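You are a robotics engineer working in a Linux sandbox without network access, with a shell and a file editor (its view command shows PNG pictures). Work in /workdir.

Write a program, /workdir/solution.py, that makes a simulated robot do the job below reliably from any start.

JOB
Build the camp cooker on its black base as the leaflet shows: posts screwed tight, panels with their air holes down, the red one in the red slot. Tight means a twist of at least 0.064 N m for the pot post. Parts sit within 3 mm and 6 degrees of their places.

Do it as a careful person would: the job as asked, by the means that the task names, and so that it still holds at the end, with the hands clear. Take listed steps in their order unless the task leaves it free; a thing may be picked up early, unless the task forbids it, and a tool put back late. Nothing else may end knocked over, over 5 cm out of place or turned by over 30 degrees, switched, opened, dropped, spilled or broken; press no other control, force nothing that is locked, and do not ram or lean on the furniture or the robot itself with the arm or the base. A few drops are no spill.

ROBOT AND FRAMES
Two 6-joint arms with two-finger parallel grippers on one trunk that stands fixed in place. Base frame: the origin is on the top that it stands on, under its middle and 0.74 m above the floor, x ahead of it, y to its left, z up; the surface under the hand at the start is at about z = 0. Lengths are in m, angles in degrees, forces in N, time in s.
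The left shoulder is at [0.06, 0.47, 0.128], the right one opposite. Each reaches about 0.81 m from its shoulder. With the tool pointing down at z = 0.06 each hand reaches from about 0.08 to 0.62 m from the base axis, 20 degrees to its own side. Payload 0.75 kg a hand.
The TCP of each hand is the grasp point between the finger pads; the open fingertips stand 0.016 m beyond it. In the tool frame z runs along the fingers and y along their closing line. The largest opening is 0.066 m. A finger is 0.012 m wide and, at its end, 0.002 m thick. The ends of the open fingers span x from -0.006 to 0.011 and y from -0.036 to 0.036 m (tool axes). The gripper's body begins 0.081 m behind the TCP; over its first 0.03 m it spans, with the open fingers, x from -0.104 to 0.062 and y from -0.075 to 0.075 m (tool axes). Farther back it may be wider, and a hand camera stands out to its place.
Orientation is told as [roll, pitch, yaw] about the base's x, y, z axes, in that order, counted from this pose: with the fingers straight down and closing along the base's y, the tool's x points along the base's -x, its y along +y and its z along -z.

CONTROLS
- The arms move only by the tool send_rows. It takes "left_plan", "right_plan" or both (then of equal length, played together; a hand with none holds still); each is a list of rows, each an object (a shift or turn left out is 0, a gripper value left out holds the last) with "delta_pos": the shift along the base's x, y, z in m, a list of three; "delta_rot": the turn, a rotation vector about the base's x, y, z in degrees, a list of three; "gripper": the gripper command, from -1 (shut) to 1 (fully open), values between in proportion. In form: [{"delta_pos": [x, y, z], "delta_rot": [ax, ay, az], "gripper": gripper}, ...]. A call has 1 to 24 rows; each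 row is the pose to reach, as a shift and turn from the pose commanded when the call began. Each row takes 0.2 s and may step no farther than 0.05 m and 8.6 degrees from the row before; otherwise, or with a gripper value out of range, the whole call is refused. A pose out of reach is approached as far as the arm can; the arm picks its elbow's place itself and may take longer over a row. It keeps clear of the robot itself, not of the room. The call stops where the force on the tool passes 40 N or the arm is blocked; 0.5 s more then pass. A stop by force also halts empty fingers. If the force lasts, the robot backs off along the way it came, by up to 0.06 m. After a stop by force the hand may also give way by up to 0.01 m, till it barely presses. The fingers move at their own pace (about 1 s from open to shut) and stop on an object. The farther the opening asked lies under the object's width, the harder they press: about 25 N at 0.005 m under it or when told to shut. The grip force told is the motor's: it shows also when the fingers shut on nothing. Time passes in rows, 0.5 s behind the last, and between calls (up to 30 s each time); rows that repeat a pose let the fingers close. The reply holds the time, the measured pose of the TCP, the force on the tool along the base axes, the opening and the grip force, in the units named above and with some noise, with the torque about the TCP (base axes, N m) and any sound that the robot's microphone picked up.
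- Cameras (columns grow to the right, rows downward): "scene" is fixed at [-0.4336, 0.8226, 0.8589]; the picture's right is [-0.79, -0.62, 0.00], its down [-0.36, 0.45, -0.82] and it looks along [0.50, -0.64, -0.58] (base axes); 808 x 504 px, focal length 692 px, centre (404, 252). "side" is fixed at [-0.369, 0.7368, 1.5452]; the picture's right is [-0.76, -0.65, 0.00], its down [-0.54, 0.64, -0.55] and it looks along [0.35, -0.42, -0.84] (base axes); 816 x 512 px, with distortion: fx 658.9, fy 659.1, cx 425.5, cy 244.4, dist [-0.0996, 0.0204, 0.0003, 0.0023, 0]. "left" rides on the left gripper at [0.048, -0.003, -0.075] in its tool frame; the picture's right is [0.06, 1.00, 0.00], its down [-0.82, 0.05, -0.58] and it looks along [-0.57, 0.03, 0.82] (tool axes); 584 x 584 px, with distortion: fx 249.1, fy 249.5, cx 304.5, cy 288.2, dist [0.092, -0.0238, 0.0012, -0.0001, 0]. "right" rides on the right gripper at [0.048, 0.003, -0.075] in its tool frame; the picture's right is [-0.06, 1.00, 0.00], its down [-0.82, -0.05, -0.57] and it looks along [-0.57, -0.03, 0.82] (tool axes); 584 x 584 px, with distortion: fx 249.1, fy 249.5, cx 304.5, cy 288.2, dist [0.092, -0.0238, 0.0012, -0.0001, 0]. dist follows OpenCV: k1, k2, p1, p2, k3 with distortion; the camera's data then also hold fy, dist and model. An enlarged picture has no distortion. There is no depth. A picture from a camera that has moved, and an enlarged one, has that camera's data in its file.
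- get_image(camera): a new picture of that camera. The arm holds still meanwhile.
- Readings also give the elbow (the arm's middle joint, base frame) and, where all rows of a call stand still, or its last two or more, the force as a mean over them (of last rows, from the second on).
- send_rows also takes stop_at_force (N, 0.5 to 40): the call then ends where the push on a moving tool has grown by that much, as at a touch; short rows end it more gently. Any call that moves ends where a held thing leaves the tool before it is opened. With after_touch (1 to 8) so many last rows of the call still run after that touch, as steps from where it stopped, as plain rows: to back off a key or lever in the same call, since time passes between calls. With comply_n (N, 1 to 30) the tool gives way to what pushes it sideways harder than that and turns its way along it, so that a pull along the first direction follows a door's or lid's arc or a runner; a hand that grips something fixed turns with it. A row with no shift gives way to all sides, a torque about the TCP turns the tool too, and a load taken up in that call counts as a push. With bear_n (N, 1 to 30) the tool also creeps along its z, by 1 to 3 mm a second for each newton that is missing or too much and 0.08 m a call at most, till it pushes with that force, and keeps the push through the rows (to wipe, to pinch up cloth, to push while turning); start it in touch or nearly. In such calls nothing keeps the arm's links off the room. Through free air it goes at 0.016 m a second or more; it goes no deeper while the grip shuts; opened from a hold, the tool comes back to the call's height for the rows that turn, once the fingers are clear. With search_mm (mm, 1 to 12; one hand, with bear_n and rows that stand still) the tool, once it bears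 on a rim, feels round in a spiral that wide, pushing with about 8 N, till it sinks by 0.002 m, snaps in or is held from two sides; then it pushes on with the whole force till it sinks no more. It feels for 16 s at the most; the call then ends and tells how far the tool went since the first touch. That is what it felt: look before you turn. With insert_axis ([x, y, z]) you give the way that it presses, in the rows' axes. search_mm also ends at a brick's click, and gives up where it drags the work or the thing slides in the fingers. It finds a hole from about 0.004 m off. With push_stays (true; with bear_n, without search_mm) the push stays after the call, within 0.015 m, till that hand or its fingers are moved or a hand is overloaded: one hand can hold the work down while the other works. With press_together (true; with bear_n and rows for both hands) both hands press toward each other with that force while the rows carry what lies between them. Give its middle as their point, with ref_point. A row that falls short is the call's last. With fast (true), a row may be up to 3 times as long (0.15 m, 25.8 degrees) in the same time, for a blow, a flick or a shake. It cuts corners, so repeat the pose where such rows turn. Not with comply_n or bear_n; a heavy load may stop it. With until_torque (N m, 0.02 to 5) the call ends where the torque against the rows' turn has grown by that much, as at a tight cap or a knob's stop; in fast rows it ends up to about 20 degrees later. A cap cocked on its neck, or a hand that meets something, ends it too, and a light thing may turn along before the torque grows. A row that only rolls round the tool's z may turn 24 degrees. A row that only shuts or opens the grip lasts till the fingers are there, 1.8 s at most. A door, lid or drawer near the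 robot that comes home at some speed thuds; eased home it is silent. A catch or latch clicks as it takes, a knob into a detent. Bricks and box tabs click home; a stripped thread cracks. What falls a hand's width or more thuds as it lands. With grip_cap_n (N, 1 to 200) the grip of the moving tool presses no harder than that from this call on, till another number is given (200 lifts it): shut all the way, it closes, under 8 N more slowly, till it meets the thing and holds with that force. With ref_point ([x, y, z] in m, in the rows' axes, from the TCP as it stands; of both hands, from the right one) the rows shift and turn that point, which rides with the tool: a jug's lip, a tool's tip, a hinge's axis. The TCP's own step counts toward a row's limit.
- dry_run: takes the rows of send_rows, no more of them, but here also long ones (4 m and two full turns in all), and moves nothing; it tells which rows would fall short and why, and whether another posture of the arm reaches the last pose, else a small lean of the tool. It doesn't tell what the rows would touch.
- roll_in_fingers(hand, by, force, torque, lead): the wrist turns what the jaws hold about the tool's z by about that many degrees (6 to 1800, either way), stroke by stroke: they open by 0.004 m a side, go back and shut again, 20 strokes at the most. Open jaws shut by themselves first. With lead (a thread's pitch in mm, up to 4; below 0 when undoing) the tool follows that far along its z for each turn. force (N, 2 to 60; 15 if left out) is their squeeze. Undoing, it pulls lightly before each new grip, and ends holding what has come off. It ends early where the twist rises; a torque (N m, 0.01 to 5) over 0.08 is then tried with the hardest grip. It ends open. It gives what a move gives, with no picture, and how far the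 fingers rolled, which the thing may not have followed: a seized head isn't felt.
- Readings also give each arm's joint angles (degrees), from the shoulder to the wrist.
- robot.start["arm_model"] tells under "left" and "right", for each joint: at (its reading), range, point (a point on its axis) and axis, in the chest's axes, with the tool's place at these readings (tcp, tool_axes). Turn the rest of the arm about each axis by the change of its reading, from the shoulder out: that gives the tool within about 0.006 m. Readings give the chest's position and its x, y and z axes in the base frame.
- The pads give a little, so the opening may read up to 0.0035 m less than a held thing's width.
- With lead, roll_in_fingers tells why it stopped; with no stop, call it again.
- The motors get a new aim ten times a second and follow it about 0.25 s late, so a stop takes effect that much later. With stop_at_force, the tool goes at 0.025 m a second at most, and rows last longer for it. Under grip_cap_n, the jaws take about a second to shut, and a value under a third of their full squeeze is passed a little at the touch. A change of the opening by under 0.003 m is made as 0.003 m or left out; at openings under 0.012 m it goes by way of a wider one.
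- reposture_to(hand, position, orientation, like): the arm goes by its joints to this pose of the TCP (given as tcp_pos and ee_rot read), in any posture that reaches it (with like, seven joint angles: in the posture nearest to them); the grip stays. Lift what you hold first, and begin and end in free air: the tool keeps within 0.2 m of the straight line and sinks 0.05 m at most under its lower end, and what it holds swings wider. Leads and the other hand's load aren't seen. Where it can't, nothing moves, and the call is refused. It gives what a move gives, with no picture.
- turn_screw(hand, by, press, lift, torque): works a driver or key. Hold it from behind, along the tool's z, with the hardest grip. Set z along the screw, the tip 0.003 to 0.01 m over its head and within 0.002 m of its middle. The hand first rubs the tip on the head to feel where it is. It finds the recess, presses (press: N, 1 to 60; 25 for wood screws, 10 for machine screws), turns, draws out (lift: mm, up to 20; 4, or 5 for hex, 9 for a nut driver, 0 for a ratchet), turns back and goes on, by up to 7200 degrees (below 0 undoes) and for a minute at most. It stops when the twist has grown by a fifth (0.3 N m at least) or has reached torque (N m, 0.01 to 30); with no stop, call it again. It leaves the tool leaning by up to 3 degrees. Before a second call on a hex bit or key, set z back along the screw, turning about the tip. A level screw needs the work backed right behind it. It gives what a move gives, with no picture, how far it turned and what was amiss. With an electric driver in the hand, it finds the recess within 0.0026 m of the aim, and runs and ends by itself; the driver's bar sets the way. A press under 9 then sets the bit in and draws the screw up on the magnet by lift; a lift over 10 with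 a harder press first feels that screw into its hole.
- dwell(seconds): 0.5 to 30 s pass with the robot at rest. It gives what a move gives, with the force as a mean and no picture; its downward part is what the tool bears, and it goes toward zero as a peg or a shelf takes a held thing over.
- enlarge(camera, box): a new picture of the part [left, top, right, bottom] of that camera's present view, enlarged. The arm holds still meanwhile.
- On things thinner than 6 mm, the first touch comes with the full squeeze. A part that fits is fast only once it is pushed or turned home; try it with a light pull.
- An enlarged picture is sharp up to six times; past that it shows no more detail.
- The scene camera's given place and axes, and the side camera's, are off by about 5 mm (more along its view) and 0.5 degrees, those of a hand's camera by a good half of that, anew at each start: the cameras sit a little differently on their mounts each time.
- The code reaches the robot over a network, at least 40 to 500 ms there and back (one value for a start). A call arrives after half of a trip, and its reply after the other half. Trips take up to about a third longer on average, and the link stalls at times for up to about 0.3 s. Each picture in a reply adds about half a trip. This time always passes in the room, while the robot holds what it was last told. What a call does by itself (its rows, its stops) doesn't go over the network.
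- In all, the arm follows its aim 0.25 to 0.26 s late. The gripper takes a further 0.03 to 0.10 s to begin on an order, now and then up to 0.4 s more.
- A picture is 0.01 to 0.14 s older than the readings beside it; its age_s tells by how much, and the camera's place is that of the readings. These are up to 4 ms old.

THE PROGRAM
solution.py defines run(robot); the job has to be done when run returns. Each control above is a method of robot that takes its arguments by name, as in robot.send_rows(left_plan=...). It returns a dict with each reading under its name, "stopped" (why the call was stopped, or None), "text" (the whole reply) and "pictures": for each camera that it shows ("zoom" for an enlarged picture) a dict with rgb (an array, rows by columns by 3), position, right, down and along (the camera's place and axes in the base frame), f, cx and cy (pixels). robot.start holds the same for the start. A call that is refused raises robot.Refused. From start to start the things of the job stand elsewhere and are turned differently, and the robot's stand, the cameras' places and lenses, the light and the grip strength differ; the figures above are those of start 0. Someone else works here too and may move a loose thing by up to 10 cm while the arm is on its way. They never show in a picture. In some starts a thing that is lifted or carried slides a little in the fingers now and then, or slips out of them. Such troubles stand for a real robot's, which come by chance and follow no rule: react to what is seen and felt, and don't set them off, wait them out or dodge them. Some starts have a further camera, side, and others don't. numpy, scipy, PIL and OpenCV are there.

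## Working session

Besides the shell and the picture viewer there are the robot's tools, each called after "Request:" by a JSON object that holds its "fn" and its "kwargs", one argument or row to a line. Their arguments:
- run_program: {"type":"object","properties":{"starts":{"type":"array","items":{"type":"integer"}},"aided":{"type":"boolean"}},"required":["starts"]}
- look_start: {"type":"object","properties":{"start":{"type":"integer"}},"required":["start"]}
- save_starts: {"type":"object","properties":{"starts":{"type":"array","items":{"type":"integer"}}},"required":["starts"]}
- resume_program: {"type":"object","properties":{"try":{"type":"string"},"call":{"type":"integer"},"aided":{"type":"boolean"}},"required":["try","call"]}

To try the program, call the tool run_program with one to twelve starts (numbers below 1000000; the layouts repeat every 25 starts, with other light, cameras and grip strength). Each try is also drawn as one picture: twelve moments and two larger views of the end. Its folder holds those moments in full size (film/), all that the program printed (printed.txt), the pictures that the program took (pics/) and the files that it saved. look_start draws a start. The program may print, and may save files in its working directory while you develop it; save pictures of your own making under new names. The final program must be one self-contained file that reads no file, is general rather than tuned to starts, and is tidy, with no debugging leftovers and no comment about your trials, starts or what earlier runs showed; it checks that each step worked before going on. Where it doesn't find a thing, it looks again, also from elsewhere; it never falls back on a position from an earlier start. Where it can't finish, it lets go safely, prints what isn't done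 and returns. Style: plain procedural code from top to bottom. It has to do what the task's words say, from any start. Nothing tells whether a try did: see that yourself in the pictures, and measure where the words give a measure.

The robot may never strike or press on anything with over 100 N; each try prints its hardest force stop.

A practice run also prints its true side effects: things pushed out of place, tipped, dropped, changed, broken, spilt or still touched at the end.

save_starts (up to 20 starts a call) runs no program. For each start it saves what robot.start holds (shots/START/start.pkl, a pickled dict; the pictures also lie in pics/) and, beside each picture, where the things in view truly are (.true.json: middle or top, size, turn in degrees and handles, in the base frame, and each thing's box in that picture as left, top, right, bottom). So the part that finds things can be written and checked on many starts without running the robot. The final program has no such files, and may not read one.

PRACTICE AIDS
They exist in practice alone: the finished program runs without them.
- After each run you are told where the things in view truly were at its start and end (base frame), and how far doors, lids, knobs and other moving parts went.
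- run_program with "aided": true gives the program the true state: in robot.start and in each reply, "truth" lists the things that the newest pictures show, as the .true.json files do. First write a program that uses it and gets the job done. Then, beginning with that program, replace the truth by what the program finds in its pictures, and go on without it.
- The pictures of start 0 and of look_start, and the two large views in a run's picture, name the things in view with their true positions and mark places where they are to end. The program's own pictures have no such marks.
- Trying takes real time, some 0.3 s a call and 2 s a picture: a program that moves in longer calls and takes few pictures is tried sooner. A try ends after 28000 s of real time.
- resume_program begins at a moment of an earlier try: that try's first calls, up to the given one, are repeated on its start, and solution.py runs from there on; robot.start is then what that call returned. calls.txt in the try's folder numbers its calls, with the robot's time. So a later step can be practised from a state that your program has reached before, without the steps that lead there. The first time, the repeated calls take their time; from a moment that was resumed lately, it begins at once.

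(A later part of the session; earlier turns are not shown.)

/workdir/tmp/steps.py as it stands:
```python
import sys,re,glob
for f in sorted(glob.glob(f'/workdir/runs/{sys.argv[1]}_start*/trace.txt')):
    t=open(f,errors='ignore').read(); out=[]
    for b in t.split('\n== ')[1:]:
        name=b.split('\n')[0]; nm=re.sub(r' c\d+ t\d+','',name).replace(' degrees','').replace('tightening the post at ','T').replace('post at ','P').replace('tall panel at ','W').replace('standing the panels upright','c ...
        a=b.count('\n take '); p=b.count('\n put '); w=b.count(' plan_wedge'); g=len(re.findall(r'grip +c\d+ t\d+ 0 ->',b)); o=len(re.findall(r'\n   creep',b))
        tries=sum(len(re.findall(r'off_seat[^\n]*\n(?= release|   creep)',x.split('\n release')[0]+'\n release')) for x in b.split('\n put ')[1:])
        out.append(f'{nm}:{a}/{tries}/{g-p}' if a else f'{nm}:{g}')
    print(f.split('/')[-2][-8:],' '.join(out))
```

```bash
cd /workdir; python3 tmp/steps.py 034; awk '/^== tall panel at -60/,/RECOVER/' runs/034_start140/trace.txt | cut -c1-165
```

```text
start139 P-120:1/2/0 P0:1/4/0 P120:1/2/0 T-120:6 T0:6 T120:6 pan:1/2/0 stove:1/4/0 cover:1/4/0 ring:1/2/0 W-60:2/5/1 W-120:1/2/2 W0:1/3/2 W60:1/2/3 W120:1/2/1 red:1/2/1 chk:0 pot:1/2/0 lid:1/5/0 last:0
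start140 P-120:1/2/0 P0:1/2/0 P120:1/3/0 T-120:6 T0:6 T120:6 pan:1/2/0 stove:1/2/0 cover:1/5/0 ring:2/2/0 W-60:8/2/0
start141 P-120:1/2/0 P0:1/14/0 P120:1/2/0 T-120:6 T0:7 T120:6 pan:1/2/0 stove:1/2/0 cover:1/5/0 ring:1/2/0 W-60:2/5/4 W-120:1/2/1 W0:9/0/1
start142 P-120:1/2/0 P0:1/2/0 P120:1/2/0 T-120:6 T0:6 T120:6 pan:1/3/0 stove:1/2/0 cover:2/4/0 ring:1/2/0 W-60:2/4/1 W-120:1/3/1 W0:1/2/0 W60:1/2/2 W120:1/2/2 red:1/2/1 chk:1 pot:1/2/0 lid:1/2/0 last:11
start143 P-120:1/2/0 P0:1/2/0 P120:1/3/0 T-120:6 T0:6 T120:6 pan:1/2/0 stove:1/4/0 cover:1/2/0 ring:1/2/0 W-60:2/4/1 W-120:1/2/12 W0:1/5/2 W60:1/2/1 W120:1/5/2 red:1/2/1 chk:0 pot:1/4/0 lid:1/3/0 last:0
start144 P-120:1/2/0 P0:1/2/0 P120:1/3/0 T-120:6 T0:7 T120:6 pan:1/2/0 stove:1/2/0 cover:1/2/0 ring:1/3/0 W-60:2/4/1 W-120:1/3/4 W0:1/2/6 W60:1/2/4 W120:1/2/2 red:1/4/7 chk:1 pot:1/2/0 lid:1/2/0 last:0
start146 P-120:1/2/0 P0:1/2/0 P120:1/2/0 T-120:6 T0:6 T120:6 pan:2/2/1 stove:1/2/0 cover:1/2/0 ring:1/2/0 W-60:2/4/1 W-120:1/2/1 W0:1/3/3 W60:1/2/1 W120:1/3/8 red:1/2/4 chk:0 pot:1/2/0 lid:1/2/0 last:0
start147 P-120:1/2/0 P0:1/6/0 P120:1/2/0 T-120:6 T0:6 T120:6 pan:1/2/0 stove:3/16/0 cover:1/2/0 ring:1/2/0 W-60:2/5/3 W-120:1/4/2 W0:1/2/5 W60:1/2/1 W120:1/2/3 red:1/2/4 chk:3 pot:1/2/0 lid:1/3/0 last:0
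start148 P-120:1/2/0 P0:1/2/0 P120:1/2/0 T-120:6 T0:6 T120:6 pan:1/2/0 stove:1/2/0 cover:1/2/0 ring:1/2/0 W-60:2/4/6 W-120:1/4/3 W0:1/2/2 W60:1/2/2 W120:1/2/2 red:1/2/0 chk:0 pot:1/2/0 lid:2/4/0 last:2
start149 P-120:1/2/0 P0:1/3/0 P120:1/5/0 T-120:6 T0:8 T120:6 pan:1/2/0 stove:1/2/0 cover:1/2/0 ring:1/2/0 W-60:2/4/2 W-120:1/4/4 W0:1/3/3 W60:1/2/1 W120:1/2/1 red:1/2/2 chk:3 pot:1/2/0 lid:1/2/0 last:0
start152 P-120:1/2/0 P0:1/2/0 P120:1/3/0 T-120:6 T0:6 T120:6 pan:2/2/0 stove:1/2/0 cover:2/4/0 ring:1/2/0 W-60:2/5/1 W-120:1/4/1 W0:1/2/1 W60:1/2/2 W120:1/2/2 red:1/3/1 chk:0 pot:1/2/0 lid:1/2/0 last:0
start158 P-120:1/4/0 P0:1/2/0 P120:1/4/0 T-120:6 T0:6 T120:6 pan:1/2/0 stove:1/2/0 cover:1/2/0 ring:1/2/0 W-60:2/4/2 W-120:1/2/6 W0:1/2/1 W60:1/3/1 W120:1/2/1 red:1/2/7 chk:0 pot:1/2/0 lid:2/7/0 last:0
== tall panel at -60 degrees c381 t723
 take tall panel c381 t723 left cost 3.0 at [390.0 155.9 9.0] grip [0.0 0.0 77.0] lean 0
   grip   c383 t730 22 -> 21.6 0.0N
      fit215 c385 v[127] tall panel share 0.96 n 85 at [390.21 149.88   9.26] tilt 6.4 d [ 0.2  -6.01  0.26 -6.41 -0.07  0.  ]
   creep  c386 t737 off [-0.9 -1.1 0.5 0.1 0.1 -0.2] z 96.3 F [-0.1 -0.1 0.7]
   settle c389 t740 off [0.6 0.5 -0.1 -0.1 -0.1 0.0] z 95.7 F [2.5 -2.5 0.4]
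   grip   c390 t742 0 -> 1.0 32.0N
   creep  c391 t744 off [-0.1 0.1 -3.1 -0.2 0.2 -0.1] z 122.7 F [0.6 -0.3 -1.5]
      fit216 c392 v[128] tall panel share 0.97 n 94 at [389.31 157.32  36.48] tilt 0.4 d [ 0.01 -0.06 -0.05 -0.06  0.08  0.03]
 put c392 t744 [-39.0 67.5 10.0]
      fit217 c395 v[129] base share 0.84 n 136 at [327.09 -49.99   8.83] tilt 0.1 d [ 0.15  0.02 -0.36 -0.06  0.02  0.11]
      fit218 c396 v[130] tall panel share 0.96 n 93 at [288.04  18.43  50.21] tilt 0.2 d [ 0.05 -0.13  0.14 -0.09 -0.04  0.03]
      fit219 c396 v[130] tall panel share 0.96 n 93 at [288.04  18.43  50.21] tilt 0.2 d [ 0.05 -0.13  0.13 -0.09 -0.04  0.03]
   creep  c397 t757 off [-0.4 -0.2 1.0 -0.1 -0.2 -0.1] z 123.7 F [0.1 0.1 1.4]
   settle c397 t757 off [-0.2 -0.3 1.0 -0.1 -0.2 -0.1] z 123.7 F [0.1 0.1 1.4]
   creep  c398 t759 off [-0.1 -0.9 1.0 -0.0 -0.0 -0.2] z 111.7 F [-0.5 -0.4 0.6]
   off_seat beside 0.9 above 6.0 tilt 0.0
   creep  c399 t760 off [0.2 -1.4 2.4 -0.3 -0.1 -0.1] z 106.1 F [0.3 -1.1 8.4]
   off_seat beside 1.8 above 0.4 tilt 0.3
      fit220 c400 v[131] tall panel share 0.92 n 81 at [286.58  15.13  18.86] tilt 0.4 d [-0.55 -0.01 -0.3   0.09  0.41  0.13]
      fit221 c400 v[131] tall panel share 0.92 n 80 at [286.58  15.1   18.85] tilt 0.4 d [-0.56 -0.04 -0.31  0.07  0.41  0.13]
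   off_seat beside 1.6 above 0.0 tilt 0.4
 release c400 t760
   creep  c401 t762 off [0.0 -0.2 0.5 0.1 -0.0 0.1] z 107.5 F [-0.6 1.1 1.1]
   grip   c402 t763 14 -> 13.9 0.1N
   creep  c403 t765 off [-0.2 -0.5 -2.2 -0.1 0.1 0.1] z 135.3 F [-0.2 0.4 -1.3]
      fit222 c404 v[132] base share 0.78 n 129 at [327.04 -50.01   8.78] tilt 0.1 d [-0.06  0.13 -0.07 -0.05  0.06 -0.04]
      fit223 c405 v[133] tall panel share 1.00 n 89 at [286.21  17.17  19.07] tilt 6.5 d [-0.46  0.44  0.29  5.6   3.38 -0.04]
   off_seat beside 0.2 above 0.3 tilt 6.5
 seated True c405 t765
   TRUTH tall panel [1.0 -4.5 -0.5] yaw -150.0 tilt 6 base [0.334, -0.055, 0.02] -90.0 panels [6]
   off_seat beside 156.0 above 0.3 tilt 6.5
 take tall panel c405 t765 right cost 26.3 at [286.2 17.2 19.1] grip [0.0 0.0 77.0] lean 0
   grip   c408 t775 22 -> 22.1 0.0N
      fit224 c410 v[134] tall panel share 0.92 n 77 at [288.44  13.82  18.77] tilt 3.6 d [ 2.23 -3.35 -0.3  -2.54 -1.56 -0.05]
   creep  c411 t783 off [0.3 -1.7 3.4 0.3 0.2 0.0] z 109.0 F [-2.6 -5.1 5.5]
   settle c414 t786 off [1.2 0.5 3.3 0.1 -0.2 0.0] z 108.9 F [-1.1 -1.4 14.6]
   grip   c415 t788 0 -> 1.0 31.4N
   creep  c416 t790 off [-5.2 0.2 -15.4 -1.3 1.1 0.2] z 120.1 F [-0.4 -1.5 -1.3]
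      fit225 c417 v[135] tall panel share 0.37 n 33 at [284.4    8.31  30.27] tilt 0.7 d [ 1.43  0.51  0.16  0.6  -0.89 -0.08]
      fit226 c417 v[135] tall panel share 0.59 n 46 at [288.33  10.28  31.04] tilt 0.9 d [ 5.36  2.48  0.94  1.33 -1.94 -0.09]
      fit227 c417 v[135] tall panel share 0.55 n 41 at [283.07   8.06  37.65] tilt 3.0 d [ 0.1   0.26  7.54 -0.47  1.34 -0.5 ]
 put c417 t790 [39.0 -67.5 10.0]
      fit228 c419 v[136] base share 0.85 n 105 at [326.93 -49.93   9.03] tilt 0.1 d [ 0.22  0.06  0.3   0.    0.05 -0.35]
      fit229 c420 v[137] tall panel share 0.29 n 28 at [ 371.27 -116.66   46.9 ] tilt 1.0 d [ 1.06  0.22 -0.09  0.41 -0.64 -0.11]
      fit230 c420 v[137] tall panel share 0.51 n 45 at [ 366.81 -119.35   49.41] tilt 4.3 d [-3.4  -2.47  2.42 -2.3   3.87 -0.05]
      fit231 c420 v[137] tall panel share 0.60 n 50 at [ 366.49 -121.02   48.54] tilt 5.2 d [-3.71 -4.14  1.55 -3.47  4.09 -0.3 ]
      fit232 c421 v[138] tall panel share 0.31 n 30 at [ 371.04 -116.64   46.95] tilt 0.8 d [ 0.87  0.27  0.06  0.39 -0.42 -0.12]
      fit233 c421 v[138] tall panel share 0.54 n 48 at [ 366.98 -119.67   49.48] tilt 4.3 d [-3.2  -2.76  2.6  -2.29  3.84 -0.48]
      fit234 c421 v[138] tall panel share 0.49 n 44 at [ 367.1  -119.89   49.7 ] tilt 4.3 d [-3.08 -2.97  2.81 -2.52  3.68 -0.78]
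the tall panel does not show in the fingers
 RECOVER tall panel c421 t795 Trouble('the tall panel does not show in the fingers') open 0.7
```

```bash
cd /workdir && wc -l src/* && cat dev/build.sh && ls runs | tail -30
```

```text
   34 src/00_head.py
   81 src/10_geom.py
  226 src/20_arm.py
  323 src/30_see.py
  151 src/40_cal.py
  167 src/50_plan.py
  139 src/55_find.py
  289 src/60_move.py
  152 src/70_job.py
   49 src/parts.py
 1611 total
#!/bin/bash
# usage: build.sh [experiment [checkpoint]]  -> solution.py
cd /workdir
python3 - "$@" <<'Q'
import sys,glob,os,base64,zlib
parts=sorted(glob.glob('src/[0-9]*.py'))
t=''.join(open(f).read() for f in parts)
t=t.replace('#PARTS\n',open('src/parts.py').read())
open('dev/core.py','w').write(t)
if len(sys.argv)>1:
    t+='\nCK=%r\n'%(base64.b64encode(zlib.compress(open(sys.argv[2],'rb').read())).decode() if len(sys.argv)>2 else None)
    t+=open('dev/wrap.py').read()+open('dev/trace.py').read()+open(sys.argv[1]).read()
open('solution.py','w').write(t.rstrip()+'\n')
Q
python3 -c "import ast;ast.parse(open('/workdir/solution.py').read())"
031_start102
031_start104
032_start100
032_start103
032_start105
032_start106
032_start109
032_start113
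032_start120
032_start123
033_start126
033_start127
033_start129
033_start132
033_start133
033_start135
033_start136
033_start137
034_start139
034_start140
034_start141
034_start142
034_start143
034_start144
034_start146
034_start147
034_start148
034_start149
034_start152
034_start158
```

```bash
cd /workdir && cat src/00_head.py src/10_geom.py src/20_arm.py
```

```text
"""Builds the camp cooker with two soft arms, guided by the hand cameras."""
import itertools
from types import SimpleNamespace

import cv2
import numpy as np
from numpy.linalg import inv, norm
from scipy.spatial import ConvexHull
from scipy.spatial.transform import Rotation

MM = 0.001
DEG = np.pi / 180
FINGERS_DOWN = np.diag([-1.0, 1.0, -1.0])
JOINTS = [0, 1, 3, 4, 5, 6]
WIDEST = 0.066
TIP = 0.0166
PAD = np.array([0.003, 0, 0.010])
CAMERA = np.array([0.048, 0, -0.075])
BODY = np.array(list(itertools.product(np.linspace(-0.104, 0.08, 8), np.linspace(-0.075, 0.075, 6), (-0.081, -0.14))))
MAT = 0.009
TRUNK = 0.05

cell = SimpleNamespace()
dice = np.random.default_rng(0)


class Trouble(Exception):
    """A step did not work."""


class Lost(Trouble):
    """A part is not where it was: somebody has moved it, or it has slipped out of the fingers."""


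# ---------------------------------------------------------------- geometry


def turn(vector):
    """Rotation matrix of a rotation vector."""
    return cv2.Rodrigues(np.array(vector, float))[0]


def frame(rotation=None, origin=(0, 0, 0)):
    pose = np.eye(4)
    pose[:3, 3] = origin
    if rotation is not None:
        pose[:3, :3] = rotation
    return pose


def shift(x=0.0, y=0.0, z=0.0):
    return frame(origin=(x, y, z))


def spin(angle):
    """A turn about z."""
    return frame(turn([0, 0, angle]))


def twist(six):
    return frame(turn(six[3:]), six[:3])


def untwist(pose):
    return np.r_[pose[:3, 3], Rotation.from_matrix(pose[:3, :3]).as_rotvec()]


def gap(pose, goal):
    """Shift and turn, about the world's axes, that lead from pose to goal."""
    return np.r_[goal[:3, 3] - pose[:3, 3], Rotation.from_matrix(goal[:3, :3] @ pose[:3, :3].T).as_rotvec()]


def apply(pose, points):
    return np.asarray(points) @ pose[:3, :3].T + pose[:3, 3]


def unit(vector):
    return vector / (norm(vector, axis=-1, keepdims=True) + 1e-12)


def wrap(angle, period=2 * np.pi):
    return (angle + period / 2) % period - period / 2


def bearing(vector):
    return np.arctan2(vector[1], vector[0])


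def tilt_of(pose):
    return np.arccos(np.clip(pose[2, 2], -1, 1))


def spread(*values):
    """Six standard deviations from millimetres and degrees, given as (shift, turn) or all six."""
    values = np.repeat(values, 6 // len(values))
    return values * [MM, MM, MM, DEG, DEG, DEG]


def righted(pose, axis=(0, 0, 1)):
    """The pose turned the shortest way, about its origin, so that its z lies along the axis."""
    cross = np.cross(pose[:3, 2], axis)
    angle = np.arctan2(norm(cross), pose[:3, 2] @ axis)
    return frame(turn(unit(cross) * angle) @ pose[:3, :3], pose[:3, 3])


def hand_pose(point, heading, lean=0.0, bank=0.0):
    """Fingers down, the camera looking toward the heading; lean swings the fingertips that way."""
    return frame(turn([0, 0, heading]) @ turn([0, -lean, 0]) @ turn([bank, 0, 0]) @ FINGERS_DOWN, point)


def jacobian(function, x):
    value = function(x)
    return value, np.array([(function(x + 1e-5 * e) - value) / 1e-5 for e in np.eye(len(x))]).T


# ---------------------------------------------------------------- the arms

# Unknowns of an arm: its stand (6), joint zeros (6), sag under weight (6), camera mount (6).
UNKNOWN_SPREAD = np.r_[spread(4, 4, 4, 0.8, 0.8, 1.0), np.array([1.5, 1, 1, 3, 3, 4]) * DEG,
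                       np.array([0.001, 0.15, 0.25, 0.8, 0.8, 0.001]) * DEG, spread(3, 0.25)]
# How far a motor's aim has to lead its joint before the joint moves.
STICTION = np.array([0.25, 0.62, 0.3, 0.05, 0.03, 0.2]) * DEG
# How far a joint hangs behind its motor's aim for each newton metre of weight.
DROOP = np.array([0, 0.18, 0.13, 0.8, 0.8, 0]) * DEG


def reported_tool(reading, hand):
    rotation = Rotation.from_euler("xyz", reading[hand + "_ee_rot"], degrees=True).as_matrix()
    return frame(rotation @ FINGERS_DOWN, reading[hand + "_tcp_pos"])


def reported_camera(picture):
    axes = Rotation.from_matrix(np.c_[picture["right"], picture["down"], picture["along"]])
    return frame(axes.as_matrix(), picture["position"])


def new_arm(start, hand):
    model = start["arm_model"][hand]
    chest = np.array(start["chest position"])
    tool_axes = Rotation.from_matrix(np.array(model["tool_axes"]).T).as_matrix()
    arm = SimpleNamespace(
        hand=hand, zero=np.radians(model["at"])[JOINTS], limits=np.radians(model["range"])[JOINTS],
        points=np.array(model["point"])[JOINTS] + chest, axes=unit(np.array(model["axis"])[JOINTS]),
        tool_at_zero=frame(tool_axes, model["tcp"] + chest), unknowns=np.zeros(24), sightings=[],
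        doubt=UNKNOWN_SPREAD.copy(), squares=0.05 * np.eye(6), products=np.zeros((6, 2)), mount_seen=None,
        mount=inv(reported_tool(start, hand)) @ reported_camera(start["pictures"][hand]))
    arm.shoulder, arm.clockwise = arm.points[1], np.sign(arm.axes[5] @ tool_axes[:, 2])
    arm.joints, arm.lead, arm.bias = arm.zero.copy(), np.zeros(6), np.zeros(6)
    level = frame(FINGERS_DOWN, chain(arm, aim_for(arm, arm.joints))[0][:3, 3])
    arm.aim = solve_joints(arm, level, arm.joints, nominal=True)
    return arm


def chain(arm, joints):
    """Nominal tool pose, with every joint's axis and a point on it."""
    pose, axes, points = np.eye(4), [], []
    for axis, point, angle in zip(arm.axes, arm.points, joints - arm.zero):
        axes.append(pose[:3, :3] @ axis)
        points.append(apply(pose, point))
        rotation = turn(axis * angle)
        pose = pose @ frame(rotation, point - rotation @ point)
    return pose @ arm.tool_at_zero, np.array(axes), np.array(points)


def motion_matrix(arm, joints, point=None):
    """Shift of a point riding on the tool, and the tool's turn, per turn of each joint."""
    pose, axes, points = chain(arm, joints)
    return np.r_[np.cross(axes, (pose[:3, 3] if point is None else point) - points).T, axes.T]


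def weight_torques(arm, joints):
    pose, axes, points = chain(arm, joints)
    links = [(1, 8.0, (points[1] + points[2]) / 2), (2, 7.0, (points[2] + points[4]) / 2),
             (5, 9.0, apply(pose, [0, 0, -0.12]))]
    torques = np.zeros(6)
    for last, weight, centre in links:
        lever = centre - points
        torques[:last + 1] += (weight * (axes[:, 1] * lever[:, 0] - axes[:, 0] * lever[:, 1]))[:last + 1]
    return torques


def true_tool(arm, joints=None, unknowns=None, torques=None):
    """Where the tool really is at these motor angles."""
    joints = arm.joints if joints is None else joints
    unknowns = arm.unknowns if unknowns is None else unknowns
    torques = weight_torques(arm, joints) if torques is None else torques
    stand = shift(*arm.shoulder) @ twist(unknowns[:6]) @ shift(*-arm.shoulder)
    return stand @ chain(arm, joints + unknowns[6:12] + unknowns[12:18] * torques)[0]


def true_mount(arm, unknowns=None):
    return twist((arm.unknowns if unknowns is None else unknowns)[18:]) @ arm.mount


def solve_joints(arm, goal, joints, nominal=False):
    """Motor angles that bring the tool to the goal, or None."""
    joints = np.array(joints, float)
    for _ in range(30):
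        error = gap(chain(arm, joints)[0] if nominal else true_tool(arm, joints), goal)
        if np.abs(error).max() < 1e-5:
            return joints
        step = np.linalg.solve(motion_matrix(arm, joints), error)
        joints += step * min(1.0, 0.4 / np.abs(step).max())
    return None


def shoulder_room(arm, tool):
    """How far the gripper's body is from the arm's own shoulder and its pedestal."""
    offsets = apply(tool, BODY) - arm.shoulder
    return np.hypot(norm(offsets[:, :2], axis=1), np.maximum(offsets[:, 2], 0)).min()


def has_room(arm, joints, elbow):
    """Whether the joints are clear of their stops, the elbow bent by so many degrees and not swung far out, and the hand free."""
    low, high = arm.limits.T + np.array([[5, 45, elbow - 2, 5, 4, 6], [-5, -4, -15 - elbow / 2, -5, -4, -6]]) * DEG
    if joints is None or np.any(joints < low) or np.any(joints > high):
        return False
    tool, _, points = chain(arm, joints)
    return abs(points[2, 1]) < abs(arm.shoulder[1]) + 0.115 and shoulder_room(arm, tool) > 0.055 + elbow * MM


def posture(arm, goal, elbow=19):
    """Motor angles for the goal, or None."""
    outward = bearing(goal[:3, 3] - goal[:3, 2] * 0.2 - arm.shoulder)
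    guess = np.array([0, 20, 65, 0, 95, 0]) * DEG
    guess[0] = arm.zero[0] + arm.axes[0, 2] * wrap(outward - bearing(arm.points[4] - arm.shoulder))
    pose, axes, _ = chain(arm, guess)
    guess[5] = wrap(gap(pose, righted(goal, pose[:3, 2]))[3:] @ axes[5])
    joints = solve_joints(arm, goal, guess)
    if joints is not None:
        joints[5] = wrap(joints[5])
    return joints if has_room(arm, joints, elbow) else None


def take_reading(reading):
    """Notes a reply; the joints are taken from their own readings and the tool's pose together."""
    cell.reading = reading
    for arm in cell.arms:
        rough = np.radians(reading[arm.hand + "_joint angles"])[JOINTS]
        weights = 1 / spread(0.07, 0.04)
        error = gap(chain(arm, rough)[0], reported_tool(reading, arm.hand))
        slopes = np.r_[weights[:, None] * motion_matrix(arm, rough), np.eye(6) / (0.06 * DEG)]
        arm.joints = rough + np.linalg.lstsq(slopes, np.r_[weights * error, np.zeros(6)], rcond=None)[0]
        arm.opening = reading[arm.hand + "_gripper_width"]
        arm.force = np.array(reading[arm.hand + "_contact_force"])


def aim_for(arm, joints):
    """What the motors have to be told for the joints to rest at these angles."""
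    return joints - DROOP * weight_torques(arm, joints) + arm.lead + arm.bias


def send_path(arm, path, learn=1.0, **options):
    """Takes the joints along the path, leading each motor by its friction. Tells whether all rows ran."""
    aims, previous = [], arm.joints
    for joints in path:
        arm.lead = np.clip(arm.lead + STICTION * (joints - previous) / (0.04 * DEG), -STICTION, STICTION)
        aims.append(aim_for(arm, joints))
        previous = joints
    for first in range(0, len(aims), 24):
        origin, batch = chain(arm, arm.aim)[0], aims[first:first + 24]
        steps = [gap(origin, chain(arm, aim)[0]) for aim in batch]
        rows = [{"delta_pos": s[:3].tolist(), "delta_rot": np.degrees(s[3:]).tolist()} for s in steps]
        reading = cell.robot.send_rows(**{arm.hand + "_plan": rows}, **options)
        take_reading(reading)
        arm.aim = batch[-1]
        if reading["stopped"]:
            resume_aim(arm, reading)
            return False
    arm.bias = arm.bias + learn * (path[-1] - arm.joints)
    return True


def resume_aim(arm, reading):
    """Works out where a stopped call has left the motors' aim."""
    if "measured" in reading["stopped"]:
        arm.lead, arm.bias = STICTION * [0, 1, -1, 0, 0, 0], np.zeros(6)
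    arm.aim = aim_for(arm, arm.joints)
    if "left the tool" in reading["stopped"]:
        raise Lost("a part slipped out of the %s hand" % arm.hand)


def straight_path(arm, start, goal, pace):
    """Motor angles along as straight a line of the tool as the arm allows, eased at both ends."""
    poses = [chain(arm, start + (goal - start) * t)[0] for t in np.linspace(0, 1, 5)]
    length, swing = sum(norm(gap(a, b).reshape(2, 3), axis=1) for a, b in zip(poses, poses[1:]))
    count = int(1.6 * max(length / pace, swing / (7 * DEG))) + 2
    shares = 0.5 - 0.5 * np.cos(np.pi * np.arange(1, count + 1) / count)
    curved = start + (goal - start) * shares[:, None]
    for straightness in (1, 0.6, 0.3):
        path = []
        for t, joints in zip(shares, curved):
            pose = chain(arm, joints)[0]
            pose[:3, 3] += straightness * (poses[0][:3, 3] * (1 - t) + poses[-1][:3, 3] * t - pose[:3, 3])
            path.append(solve_joints(arm, pose, joints, nominal=True))
        if all(has_room(arm, joints, 16) for joints in path):
            return path
    return list(curved)


def travel(arm, *goals, pace=0.04):
    """Moves through the poses in free air, to within some millimetres."""
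    path = [arm.joints]
    for goal in goals:
        joints = posture(arm, goal)
        if joints is None:
            raise Trouble("the %s hand cannot reach %s" % (arm.hand, goal[:3, 3].round(3)))
        path += straight_path(arm, path[-1], joints, pace)
    if not send_path(arm, path[1:]):
        raise Trouble("the %s hand was stopped on its way" % arm.hand)


def settle(arm, goal, point=PAD, within=1.2 * MM, tries=3):
    """Nudges the tool onto the goal in free air; a point riding on it counts most. The wrist does the finest part."""
    weights = np.array([1, 1, 0.5, 0.06, 0.06, 0.04])
    for _ in range(tries):
        error = gap(true_tool(arm) @ shift(*point), goal @ shift(*point))
        if not within < norm(weights * error) < 0.015:
            break
        motion = motion_matrix(arm, arm.joints, apply(chain(arm, arm.joints)[0], point))
        step = np.linalg.solve(motion, error)
        free = np.abs(step) > np.array([0.08, 0.12, 0.12, 0, 0, 0]) * DEG
        step[~free] = 0
        step[free] = np.linalg.lstsq(weights[:, None] * motion[:, free], weights * error, rcond=None)[0]
        send_path(arm, [arm.joints + step * share for share in (0.6, 1)], np.array([1, 1, 1, 0.6, 0.5, 0.8]) * free)


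def creep(arm, goal, learn=1.0, pace=0.005, **options):
    """A slow, straight move near things. Tells whether it ran to its end."""
    joints = solve_joints(arm, goal, arm.joints)
    if not has_room(arm, joints, 14):
        raise Trouble("the %s hand cannot reach %s" % (arm.hand, goal[:3, 3].round(3)))
    return send_path(arm, straight_path(arm, arm.joints, joints, pace), learn, **options)


def set_opening(arm, width, **options):
    """Opens or shuts the fingers and waits for them."""
    row = {"gripper": float(np.clip(2 * width / WIDEST - 1, -1, 1))}
    take_reading(cell.robot.send_rows(**{arm.hand + "_plan": [row, row, row]}, **options))
```

```bash
cd /workdir && cat src/30_see.py src/parts.py
```

```text
# ---------------------------------------------------------------- shapes
# An edge sample is a row: point (3), direction (3), and which side is brighter (+1, -1, or 0 for either).


def line(start, end, count, bright=0):
    start, end = np.array(start, float), np.array(end, float)
    points = start + (end - start) * ((np.arange(count) + 0.5) / count)[:, None]
    return np.c_[points, np.tile(unit(end - start), (count, 1)), np.full(count, bright)]


def circle(radius, z, count, centre=(0, 0), bright=0):
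    a = 2 * np.pi * (np.arange(count) + 0.5) / count
    return np.c_[centre[0] + radius * np.cos(a), centre[1] + radius * np.sin(a), np.full(count, z),
                 -np.sin(a), np.cos(a), np.zeros(count), np.full(count, bright)]


def moved(pose, edges):
    return np.c_[apply(pose, edges[:, :3]), edges[:, 3:6] @ pose[:3, :3].T, edges[:, 6]]


def flanks(low, high, eye, count):
    """The two outline lines of a cone, given by (radius, z) at its ends, as seen from the eye."""
    radius_at_eye = low[0] + (high[0] - low[0]) * (eye[2] - low[1]) / (high[1] - low[1])
    cosine = radius_at_eye / (np.hypot(eye[0], eye[1]) + 1e-9)
    if abs(cosine) >= 0.97:
        return np.zeros((0, 7))
    angles = bearing(eye) + np.array([1, -1]) * np.arccos(cosine)
    return np.concatenate([line(*[(r * np.cos(a), r * np.sin(a), z) for r, z in (low, high)], count) for a in angles])


def behind_hull(planes, points, eye):
    """Which points a convex solid hides from the eye."""
    height, rate = points @ planes[:, :3].T + planes[:, 3], (eye - points) @ planes[:, :3].T
    crossing = -height / np.where(np.abs(rate) < 1e-12, 1e-12, rate)
    enters = np.where(rate < 0, crossing, 0).max(1)
    leaves = np.where(rate >= 0, crossing, 1).min(1)
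    return np.maximum(enters, 0.004) < leaves


def behind_lathe(profile, points, eye):
    """Which points a surface of revolution, given as (radius, z) corners, hides from the eye."""
    ray = eye - points
    hidden = np.zeros(len(points), bool)
    for (r0, z0), (r1, z1) in zip(profile[:-1], profile[1:]):
        if abs(z1 - z0) < 1e-9:
            t = (z0 - points[:, 2]) / (ray[:, 2] + 1e-12)
            radius = norm(points[:, :2] + t[:, None] * ray[:, :2], axis=1)
            hidden |= (t > 0.004) & (t < 1) & (radius > min(r0, r1)) & (radius < max(r0, r1))
            continue
        slope = (r1 - r0) / (z1 - z0)
        radius, growth = r0 + slope * (points[:, 2] - z0), slope * ray[:, 2]
        a = (ray[:, :2] ** 2).sum(1) - growth ** 2 + 1e-15
        b = (points[:, :2] * ray[:, :2]).sum(1) - radius * growth
        square = b * b - a * ((points[:, :2] ** 2).sum(1) - radius ** 2)
        for side in (1, -1):
            t = (-b + side * np.sqrt(np.abs(square))) / a
            z = points[:, 2] + t * ray[:, 2]
            hidden |= (square > 1e-13) & (t > 0.004) & (t < 1) & (z > min(z0, z1)) & (z < max(z0, z1))
    return hidden


def shape(name, edges, profile=(), cones=(), hulls=(), handle=()):
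    """A thing's marked edges, the cones and the round handle whose outlines show, and the solids that hide what lies behind."""
    edges, handle = np.concatenate(edges), np.reshape(handle, (-1, 3)) * MM
    return SimpleNamespace(name=name, edges=edges, handle=handle, points=np.r_[edges[:, :3], handle],
                           profile=np.array(profile) * MM, cones=np.array(cones) * MM,
                           hulls=[np.unique(ConvexHull(hull).equations.round(7), axis=0) for hull in hulls])


def hidden_by(thing, pose, points, eye):
    points, eye = apply(inv(pose), points), apply(inv(pose), eye)
    hidden = behind_lathe(thing.profile, points, eye)
    for planes in thing.hulls:
        hidden |= behind_hull(planes, points, eye)
    return hidden


def own_edges(thing, eye):
    """The edge samples of a thing that show from an eye given in the thing's frame."""
    outline = [flanks(low, high, eye, max(3, int((high[1] - low[1]) / 0.003))) for low, high in thing.cones]
    for a, b in zip(thing.handle, thing.handle[1:]):
        aside = HANDLE_RADIUS * unit(np.cross(b - a, eye - a))
        outline += [line(a + aside, b + aside, 4), line(a - aside, b - aside, 4)]
    edges = np.concatenate([thing.edges] + outline)
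    return edges[~hidden_by(thing, np.eye(4), edges[:, :3], eye)]


def finger_shape(side):
    """One finger, its pad at y = 0."""
    def at(*corners):
        return np.array(corners) * [MM, side * MM, MM]
    edges = [line(*at((7.5, 0.22, 16.63), (-1.0, 0.18, 16.59)), 10, -side),
             line(*at((8.29, 3.12, 16), (17.0, 21.3, -26.7)), 15, side),
             line(*at((-1.54, 0.18, 16.59), (-25.16, 6.82, -47.8)), 18, -side)]
    wedge = at((10.5, 0.6, 17.2), (-2.2, 0.6, 17.2), (10.5, 4, 17.2), (-2.2, 4, 17.2),
               (26, 5.5, -45), (-29, 6, -55), (22, 30, -42), (-29, 30, -55))
    root = at((29, 5.5, -45), (29, 38, -45), (36, 6, -56), (36, 38, -56), (-29, 6, -50), (-29, 38, -50),
              (25, 6, -80), (25, 60, -80), (-29, 6, -80), (-29, 60, -80))
    return shape("finger", edges, hulls=[wedge, root])


def base_shape():
    """The base, its red slot toward -x: the bright tops of the slots, the pan's seat and the studs."""
    edges = [circle(0.03400, 0.0149, 48, bright=-1), circle(0.03685, 0.0149, 48, bright=1)]
    for k in range(6):
        slot = [line((x, -0.037, 0.022), (x, 0.037, 0.022), 14, bright)
                for x, bright in ((0.07234, -1), (0.07463, 1), (0.08139, -1), (0.08362, 1))]
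        if k != 3:
            slot += [line((0.074, side * y, 0.022), (0.083, side * y, 0.022), 3, side * bright)
                     for y, bright in ((0.04057, 1), (0.04186, -1)) for side in (1, -1)]
        edges.append(moved(spin(k * 60 * DEG), np.concatenate(slot)))
    edges += [circle(0.002, 0.019, 8, spin(k * 120 * DEG)[:2, 0] * STUD_RADIUS, 1) for k in range(3)]
    return shape("base", edges)


HANDLE_RADIUS = 0.0028
STUD_RADIUS = 0.047
SLOT_RADIUS = 0.078
PLATE = 0.010
FINGERS = {side: finger_shape(side) for side in (1, -1)}
BASE = base_shape()

#PARTS

# ---------------------------------------------------------------- seeing


def pixels(view, points):
    """Picture coordinates of points given in the camera's frame."""
    depth = np.maximum(points[..., 2], 1e-3)
    x, y = points[..., 0] / depth, points[..., 1] / depth
    if view.dist is not None:
        k1, k2, p1, p2, k3 = view.dist
        r = np.minimum(x * x + y * y, 3.0)
        grow = 1 + r * (k1 + r * (k2 + r * k3))
        x, y = x * grow + 2 * p1 * x * y + p2 * (r + 2 * x * x), y * grow + p1 * (r + 2 * y * y) + 2 * p2 * x * y
    return np.stack([view.fx * x + view.cx, view.fy * y + view.cy], -1)


def in_picture(view, spots, margin=4):
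    return np.all((spots > margin) & (spots < np.array(view.image.shape[1::-1]) - 1 - margin), axis=-1)


def sample(image, spots, border=cv2.BORDER_CONSTANT):
    spots = np.clip(spots, -9999, 9999).astype(np.float32)
    return cv2.remap(image, spots[..., 0], spots[..., 1], cv2.INTER_LINEAR, borderMode=border)


def redness(view, points):
    colour = np.median(sample(view.image, pixels(view, apply(inv(view.camera), points))[None])[0], 0)
    return (colour[0] - colour[1]) / (colour[0] + 20)


def tool_in_picture(arm, picture):
    """The tool's reading at the time of a picture. The camera's place has offsets of its own, which are learnt on the way."""
    tool = reported_camera(picture) @ inv(arm.mount)
    slopes = np.c_[np.eye(3), tool[:3, :3]]
    arm.squares += slopes.T @ slopes
    arm.products += slopes.T @ gap(tool, reported_tool(cell.reading, arm.hand)).reshape(2, 3).T
    move, swing = (slopes @ np.linalg.solve(arm.squares, arm.products)).T
    return frame(turn(swing) @ tool[:3, :3], tool[:3, 3] + move)


def make_view(arm, picture):
    exact = solve_joints(arm, tool_in_picture(arm, picture), arm.joints, nominal=True)
    arm.joints = arm.joints if exact is None else exact
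    view = SimpleNamespace(
        arm=arm, joints=arm.joints.copy(), opening=arm.opening, slopes={},
        image=cv2.GaussianBlur(picture["rgb"].astype(np.float32), (0, 0), 0.7), dist=picture.get("dist"),
        fx=picture["f"], fy=picture.get("fy", picture["f"]), cx=picture["cx"] - 0.5, cy=picture["cy"] - 0.5)
    place_view(view)
    return view


def place_view(view):
    view.tool = true_tool(view.arm, view.joints)
    view.camera = view.tool @ true_mount(view.arm)


def look(arm, points=None, margin=12):
    """A picture from the hand's camera, enlarged round the points if they are given."""
    if points is not None:
        points = apply(inv(true_tool(arm) @ true_mount(arm)), points)
        spots = pixels(arm.lens, points)
        size = arm.lens.image.shape[0]
        low, high = np.clip(spots.min(0) - margin, 0, size), np.clip(spots.max(0) + margin, 0, size)
        half = max((high - low).max() / 2, size / 11, arm.lens.fx * 0.048 / norm(points.mean(0)))
        if half < 0.45 * size:
            centre = np.clip((low + high) / 2, half, size - half)
            box = np.r_[centre - half, centre + half].tolist()
            return make_view(arm, cell.robot.enlarge(camera=arm.hand, box=box)["pictures"]["zoom"])
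    return make_view(arm, cell.robot.get_image(camera=arm.hand)["pictures"][arm.hand])


def in_the_way(view, points, thing, pose):
    """Which world points on a thing at this pose are hidden by the fingers or by the other parts."""
    others = [(FINGERS[side], view.tool @ shift(y=side * view.opening / 2)) for side in (1, -1)]
    for part in cell.parts:
        place = pose_of(part)
        if place is not None and (part.thing is not thing or norm(place[:3, 3] - pose[:3, 3]) > 0.025):
            others.append((part.thing, place))
    hidden = np.zeros(len(points), bool)
    for other, place in others:
        hidden |= hidden_by(other, place, points, view.camera[:3, 3])
    return hidden


def pose_of(part):
    """A part's pose in the world, whether it lies loose, is held or sits on the base; None if it is not known."""
    if part.pose is None or part.carrier is None:
        return part.pose
    return (cell.base if part.carrier == "base" else true_tool(getattr(cell, part.carrier))) @ part.pose


def floor_under(point):
    return MAT + PLATE * (norm((point - cell.base[:3, 3])[:2]) < 0.095)


def showing(view, thing, pose):
    """The edge samples of a thing at this pose that the view should show."""
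    edges = own_edges(thing, apply(inv(pose), view.camera[:3, 3]))
    points = apply(pose, edges[:, :3])
    seen = in_picture(view, pixels(view, apply(inv(view.camera), points)))
    if thing.name != "finger":
        seen &= ~in_the_way(view, points, thing, pose)
    if thing.name.endswith("panel") and tilt_of(pose) < 30 * DEG:
        seen &= points[:, 2] > floor_under(pose[:3, 3]) + 0.013
    return edges[seen]


def edge_spots(view, poses, edges):
    """Places and normals in the picture of edge samples, for one pose or a stack of poses."""
    to_camera = inv(view.camera) @ poses
    axes = np.swapaxes(to_camera[..., :3, :3], -1, -2)
    points = edges[:, :3] @ axes + to_camera[..., None, :3, 3]
    spots = pixels(view, points)
    along = unit(pixels(view, points + 1e-4 * edges[:, 3:6] @ axes) - spots)
    return spots, np.stack([along[..., 1], -along[..., 0]], -1)


def nearest_edges(view, spots, normals, bright, reach):
    """How far along each normal the picture has an edge; NaN where it has none."""
    steps = np.arange(-reach - 1, reach + 1.01, 0.5)
    across = spots[:, None] + steps[:, None] * normals[:, None]
    along = (normals[:, ::-1] * [-1.5, 1.5])[:, None]
    profile = sum(sample(view.image, across + k * along, cv2.BORDER_REPLICATE) for k in (-1, 0, 1)) / 3
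    change, steps = profile[:, 2:] - profile[:, :-2], steps[1:-1]
    strength = np.sqrt((change ** 2).mean(2)) * (bright[:, None] * change.mean(2) >= 0)
    before, here, after = strength[:, :-2], strength[:, 1:-1], strength[:, 2:]
    merit = ((here >= after) & (here > before) & (here > 2.5)) * np.sqrt(here) * np.exp(-1.4 * (steps[1:-1] / reach) ** 2)
    best = np.arange(len(spots)), merit.argmax(1)
    refined = 0.25 * (before[best] - after[best]) / np.minimum(before[best] - 2 * here[best] + after[best], -1e-6)
    return np.where(merit[best] > 0, steps[1:-1][best[1]] + refined, np.nan)


def fit_pose(views, thing, pose, doubt, reaches=(8, 5, 3, 2), prior=None, pivot=np.eye(4)):
    """Draws a thing's edges onto those in the views. doubt is the spread round the prior, in the pivot's axes."""
    anchor, back = (pose if prior is None else prior) @ pivot, inv(pivot)
    x, information = untwist(inv(anchor) @ pose @ pivot), np.diag(doubt ** -2.0)
    misses, expected = np.zeros(0), 0
    for reach in reaches:
        pose, matches, expected = anchor @ twist(x) @ back, [], 0
        for view in views:
            edges = showing(view, thing, pose)
            expected += len(edges)
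            if len(edges):
                spots, normals = edge_spots(view, pose, edges)
                offsets = nearest_edges(view, spots, normals, edges[:, 6], reach)
                found = np.isfinite(offsets)
                matches.append((view, edges[found, :3], (spots + offsets[:, None] * normals)[found], normals[found]))
        if sum(len(match[1]) for match in matches) < 6:
            return SimpleNamespace(pose=pose, share=0.0, count=0, covariance=np.diag(doubt ** 2))

        def errors(y):
            trial = anchor @ twist(y) @ back
            return np.concatenate([((pixels(view, apply(inv(view.camera) @ trial, points)) - goals) * normals).sum(1)
                                   for view, points, goals, normals in matches])
        misses, slopes = jacobian(errors, x)
        step = np.zeros(6)
        for scale in np.geomspace(reach, max(0.5, reach / 6), 6):
            weights = 1 / (1 + ((misses + slopes @ step) / scale) ** 2) ** 2
            information = slopes.T @ (slopes * weights[:, None]) + np.diag(doubt ** -2.0)
            step = -np.linalg.solve(information, slopes.T @ (weights * misses) + x / doubt ** 2)
        x, misses = x + step, misses + slopes @ step
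    count = int((np.abs(misses) < 0.6 * reaches[-1]).sum())
    return SimpleNamespace(pose=anchor @ twist(x) @ back, share=count / expected, count=count, covariance=inv(information))


def slope_map(view, blur):
    """Per pixel, the colour slope of the channel that changes most, levelled off toward length one."""
    if blur not in view.slopes:
        image = cv2.GaussianBlur(view.image, (0, 0), blur)
        dx, dy = cv2.Sobel(image, cv2.CV_32F, 1, 0) * blur / 8, cv2.Sobel(image, cv2.CV_32F, 0, 1) * blur / 8
        channel = (dx * dx + dy * dy).argmax(2)[..., None]
        slope = np.dstack([np.take_along_axis(d, channel, 2) for d in (dx, dy)])
        view.slopes[blur] = slope / (norm(slope, axis=2, keepdims=True) + 5)
    return view.slopes[blur]


def agreement(view, poses, edges, blur):
    """For each of a stack of poses, how well the picture's slopes cross the edges (0 to 1)."""
    spots, normals = edge_spots(view, poses, edges)
    slopes = sample(slope_map(view, blur), spots)
    crossing = (slopes * normals).sum(-1)
    either = np.abs(crossing) - np.abs((slopes * normals[..., ::-1] * [1, -1]).sum(-1))
    return np.where(edges[:, 6] == 0, either, crossing * edges[:, 6]).mean(-1)


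def search_pose(views, thing, pose, span, blur=1.5, tries=2000, pivot=np.eye(4)):
    """The pose within the span, in the pivot's axes, whose edges agree best with the views."""
    shown = [(view, showing(view, thing, pose)) for view in views]
    shown = [(view, moved(inv(pivot), edges[::len(edges) // 130 + 1])) for view, edges in shown if len(edges)]
    trials = np.r_[np.zeros((1, 6)), dice.uniform(-1, 1, (tries, 6)) * span]
    for scatter in (0.2, 0.12, 0.07, 0.04, 0.02, 0.0):
        poses = np.tile(np.eye(4), (len(trials), 1, 1))
        poses[:, :3, :3], poses[:, :3, 3] = Rotation.from_rotvec(trials[:, 3:]).as_matrix(), trials[:, :3]
        merit = sum((len(edges) * agreement(view, pose @ pivot @ poses, edges, blur) for view, edges in shown),
                    np.zeros(len(trials)))
        best = trials[np.argsort(-merit, kind="stable")[:15]]
        trials = np.r_[best, np.repeat(best, 30, 0) + dice.normal(size=(450, 6)) * span * scatter]
    return pose @ pivot @ twist(best[0]) @ inv(pivot)



def lathe(name, circles, profile, cones, handle=()):
    """A round part from its marked circles (radius, z, samples), its cross-section and the cones that show an outline, in mm."""
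    edges = [circle(r * MM, z * MM, count) for r, z, count in circles]
    return shape(name, edges, profile, cones, handle=handle)


def ring_shape():
    edges, tabs = [circle(0.056, 0.0038, 60), circle(0.028, 0.0038, 40)], []
    for k in range(3):
        edges.append(circle(0.0037, 0.0038, 14, spin(k * 120 * DEG)[:2, 0] * STUD_RADIUS))
        tab = [line((x, -0.01, 0.022), (x, 0.01, 0.022), 6) for x in (0.0505, 0.0531)]
        tab += [line((x, y, 0.005), (x, y, 0.021), 4) for x in (0.0505, 0.0531) for y in (-0.01, 0.01)]
        place = spin((60 + k * 120) * DEG)
        edges.append(moved(place, np.concatenate(tab)))
        tabs.append(apply(place, [(x, y, z) for x in (0.0506, 0.053) for y in (-0.0099, 0.0099) for z in (0, 0.0219)]))
    return shape("ring", edges, [(28.1, 3.7), (55.9, 3.7)], hulls=tabs)


def panel_shape(name, height):
    """A panel in its xz plane. Seen edge-on it is placed by the short edges across its corners, so these weigh much."""
    outline = np.array([(-38, 0, 0), (-38, 0, height - 5), (-33, 0, height), (33, 0, height), (38, 0, height - 5), (38, 0, 0)]) * MM
    half = np.array([0, MM, 0])
    edges = [line(a + side * half, b + side * half, count)
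             for a, b, count in zip(outline, outline[1:], (8, 2, 14, 2, 8)) for side in (1, -1)]
    edges += [line(corner - 0.6 * half, corner + 0.6 * half, 8) for corner in outline]
    core = (outline - [0, 0, height * MM / 2]) * 0.997 + [0, 0, height * MM / 2]
    return shape(name, edges, hulls=[np.r_[core - 0.9 * half, core + 0.9 * half]])


POST = lathe("post", [(7.45, 0, 19), (7.45, 11, 19), (7.27, 70, 19), (1.8, 83, 13)],
             [(0, 0), (7.35, 0), (7.35, 69.5), (7.17, 69.9), (2.9, 69.9), (2.9, 80), (1.7, 82.9), (0, 82.9)],
             [((7.45, 0), (7.45, 69.5)), ((3, 70), (3, 80))])
PAN = lathe("pan", [(33.6, 2.4, 45), (33.6, 16, 45), (32.3, 16, 44), (32.3, 2.4, 44)],
            [(0, 2.3), (33.5, 2.3), (33.5, 15.9), (32.4, 15.9), (32.4, 2.3)], [((33.6, 2.4), (33.6, 16))])
STOVE = lathe("stove", [(29.2, 5.5, 41), (29.2, 25.3, 41), (23.5, 43.8, 35), (19.1, 39, 31)],
              [(0, 0), (25, 0), (29.1, 5.5), (29.1, 25.3), (28, 31), (22, 41), (22.5, 43.5), (21.9, 43.5), (19.4, 38.9), (0, 38.9)],
              [((29.2, 5.5), (29.2, 25.3))])
COVER = lathe("cover", [(18.5, 1.9, 30), (6, 1.9, 18), (5.35, 17, 17)],
              [(0, 0), (18.4, 0), (18.4, 1.8), (5.9, 1.8), (5.9, 16), (0, 16)], [((6, 1.9), (6, 16))])
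RING = ring_shape()
TALL_PANEL = panel_shape("tall panel", 85)
RED_PANEL = panel_shape("red panel", 45)
POT = lathe("pot", [(40.9, 2, 52), (41, 70, 53), (39.74, 70, 51)],
            [(0, 1.9), (40.8, 1.9), (40.9, 69.9), (39.84, 69.9), (39.84, 1.9)], [((40.9, 2), (41, 70))],
            [(-43, 0, 59), (-55.5, 0, 59), (-62.7, 0, 56.8), (-65.8, 0, 51.5), (-65.8, 0, 28.5), (-62.7, 0, 23.2),
             (-55.5, 0, 21), (-43, 0, 21)])
LID = lathe("lid", [(42.9, 10, 100), (7.6, 13.5, 18), (8.75, 29.8, 20)],
            [(0, 0), (38, 0), (38, 8), (42.8, 8), (42.8, 9.9), (7.5, 13.4), (8.65, 29.7), (0, 29.7)], [((7.6, 13.5), (8.75, 29.8))])
```

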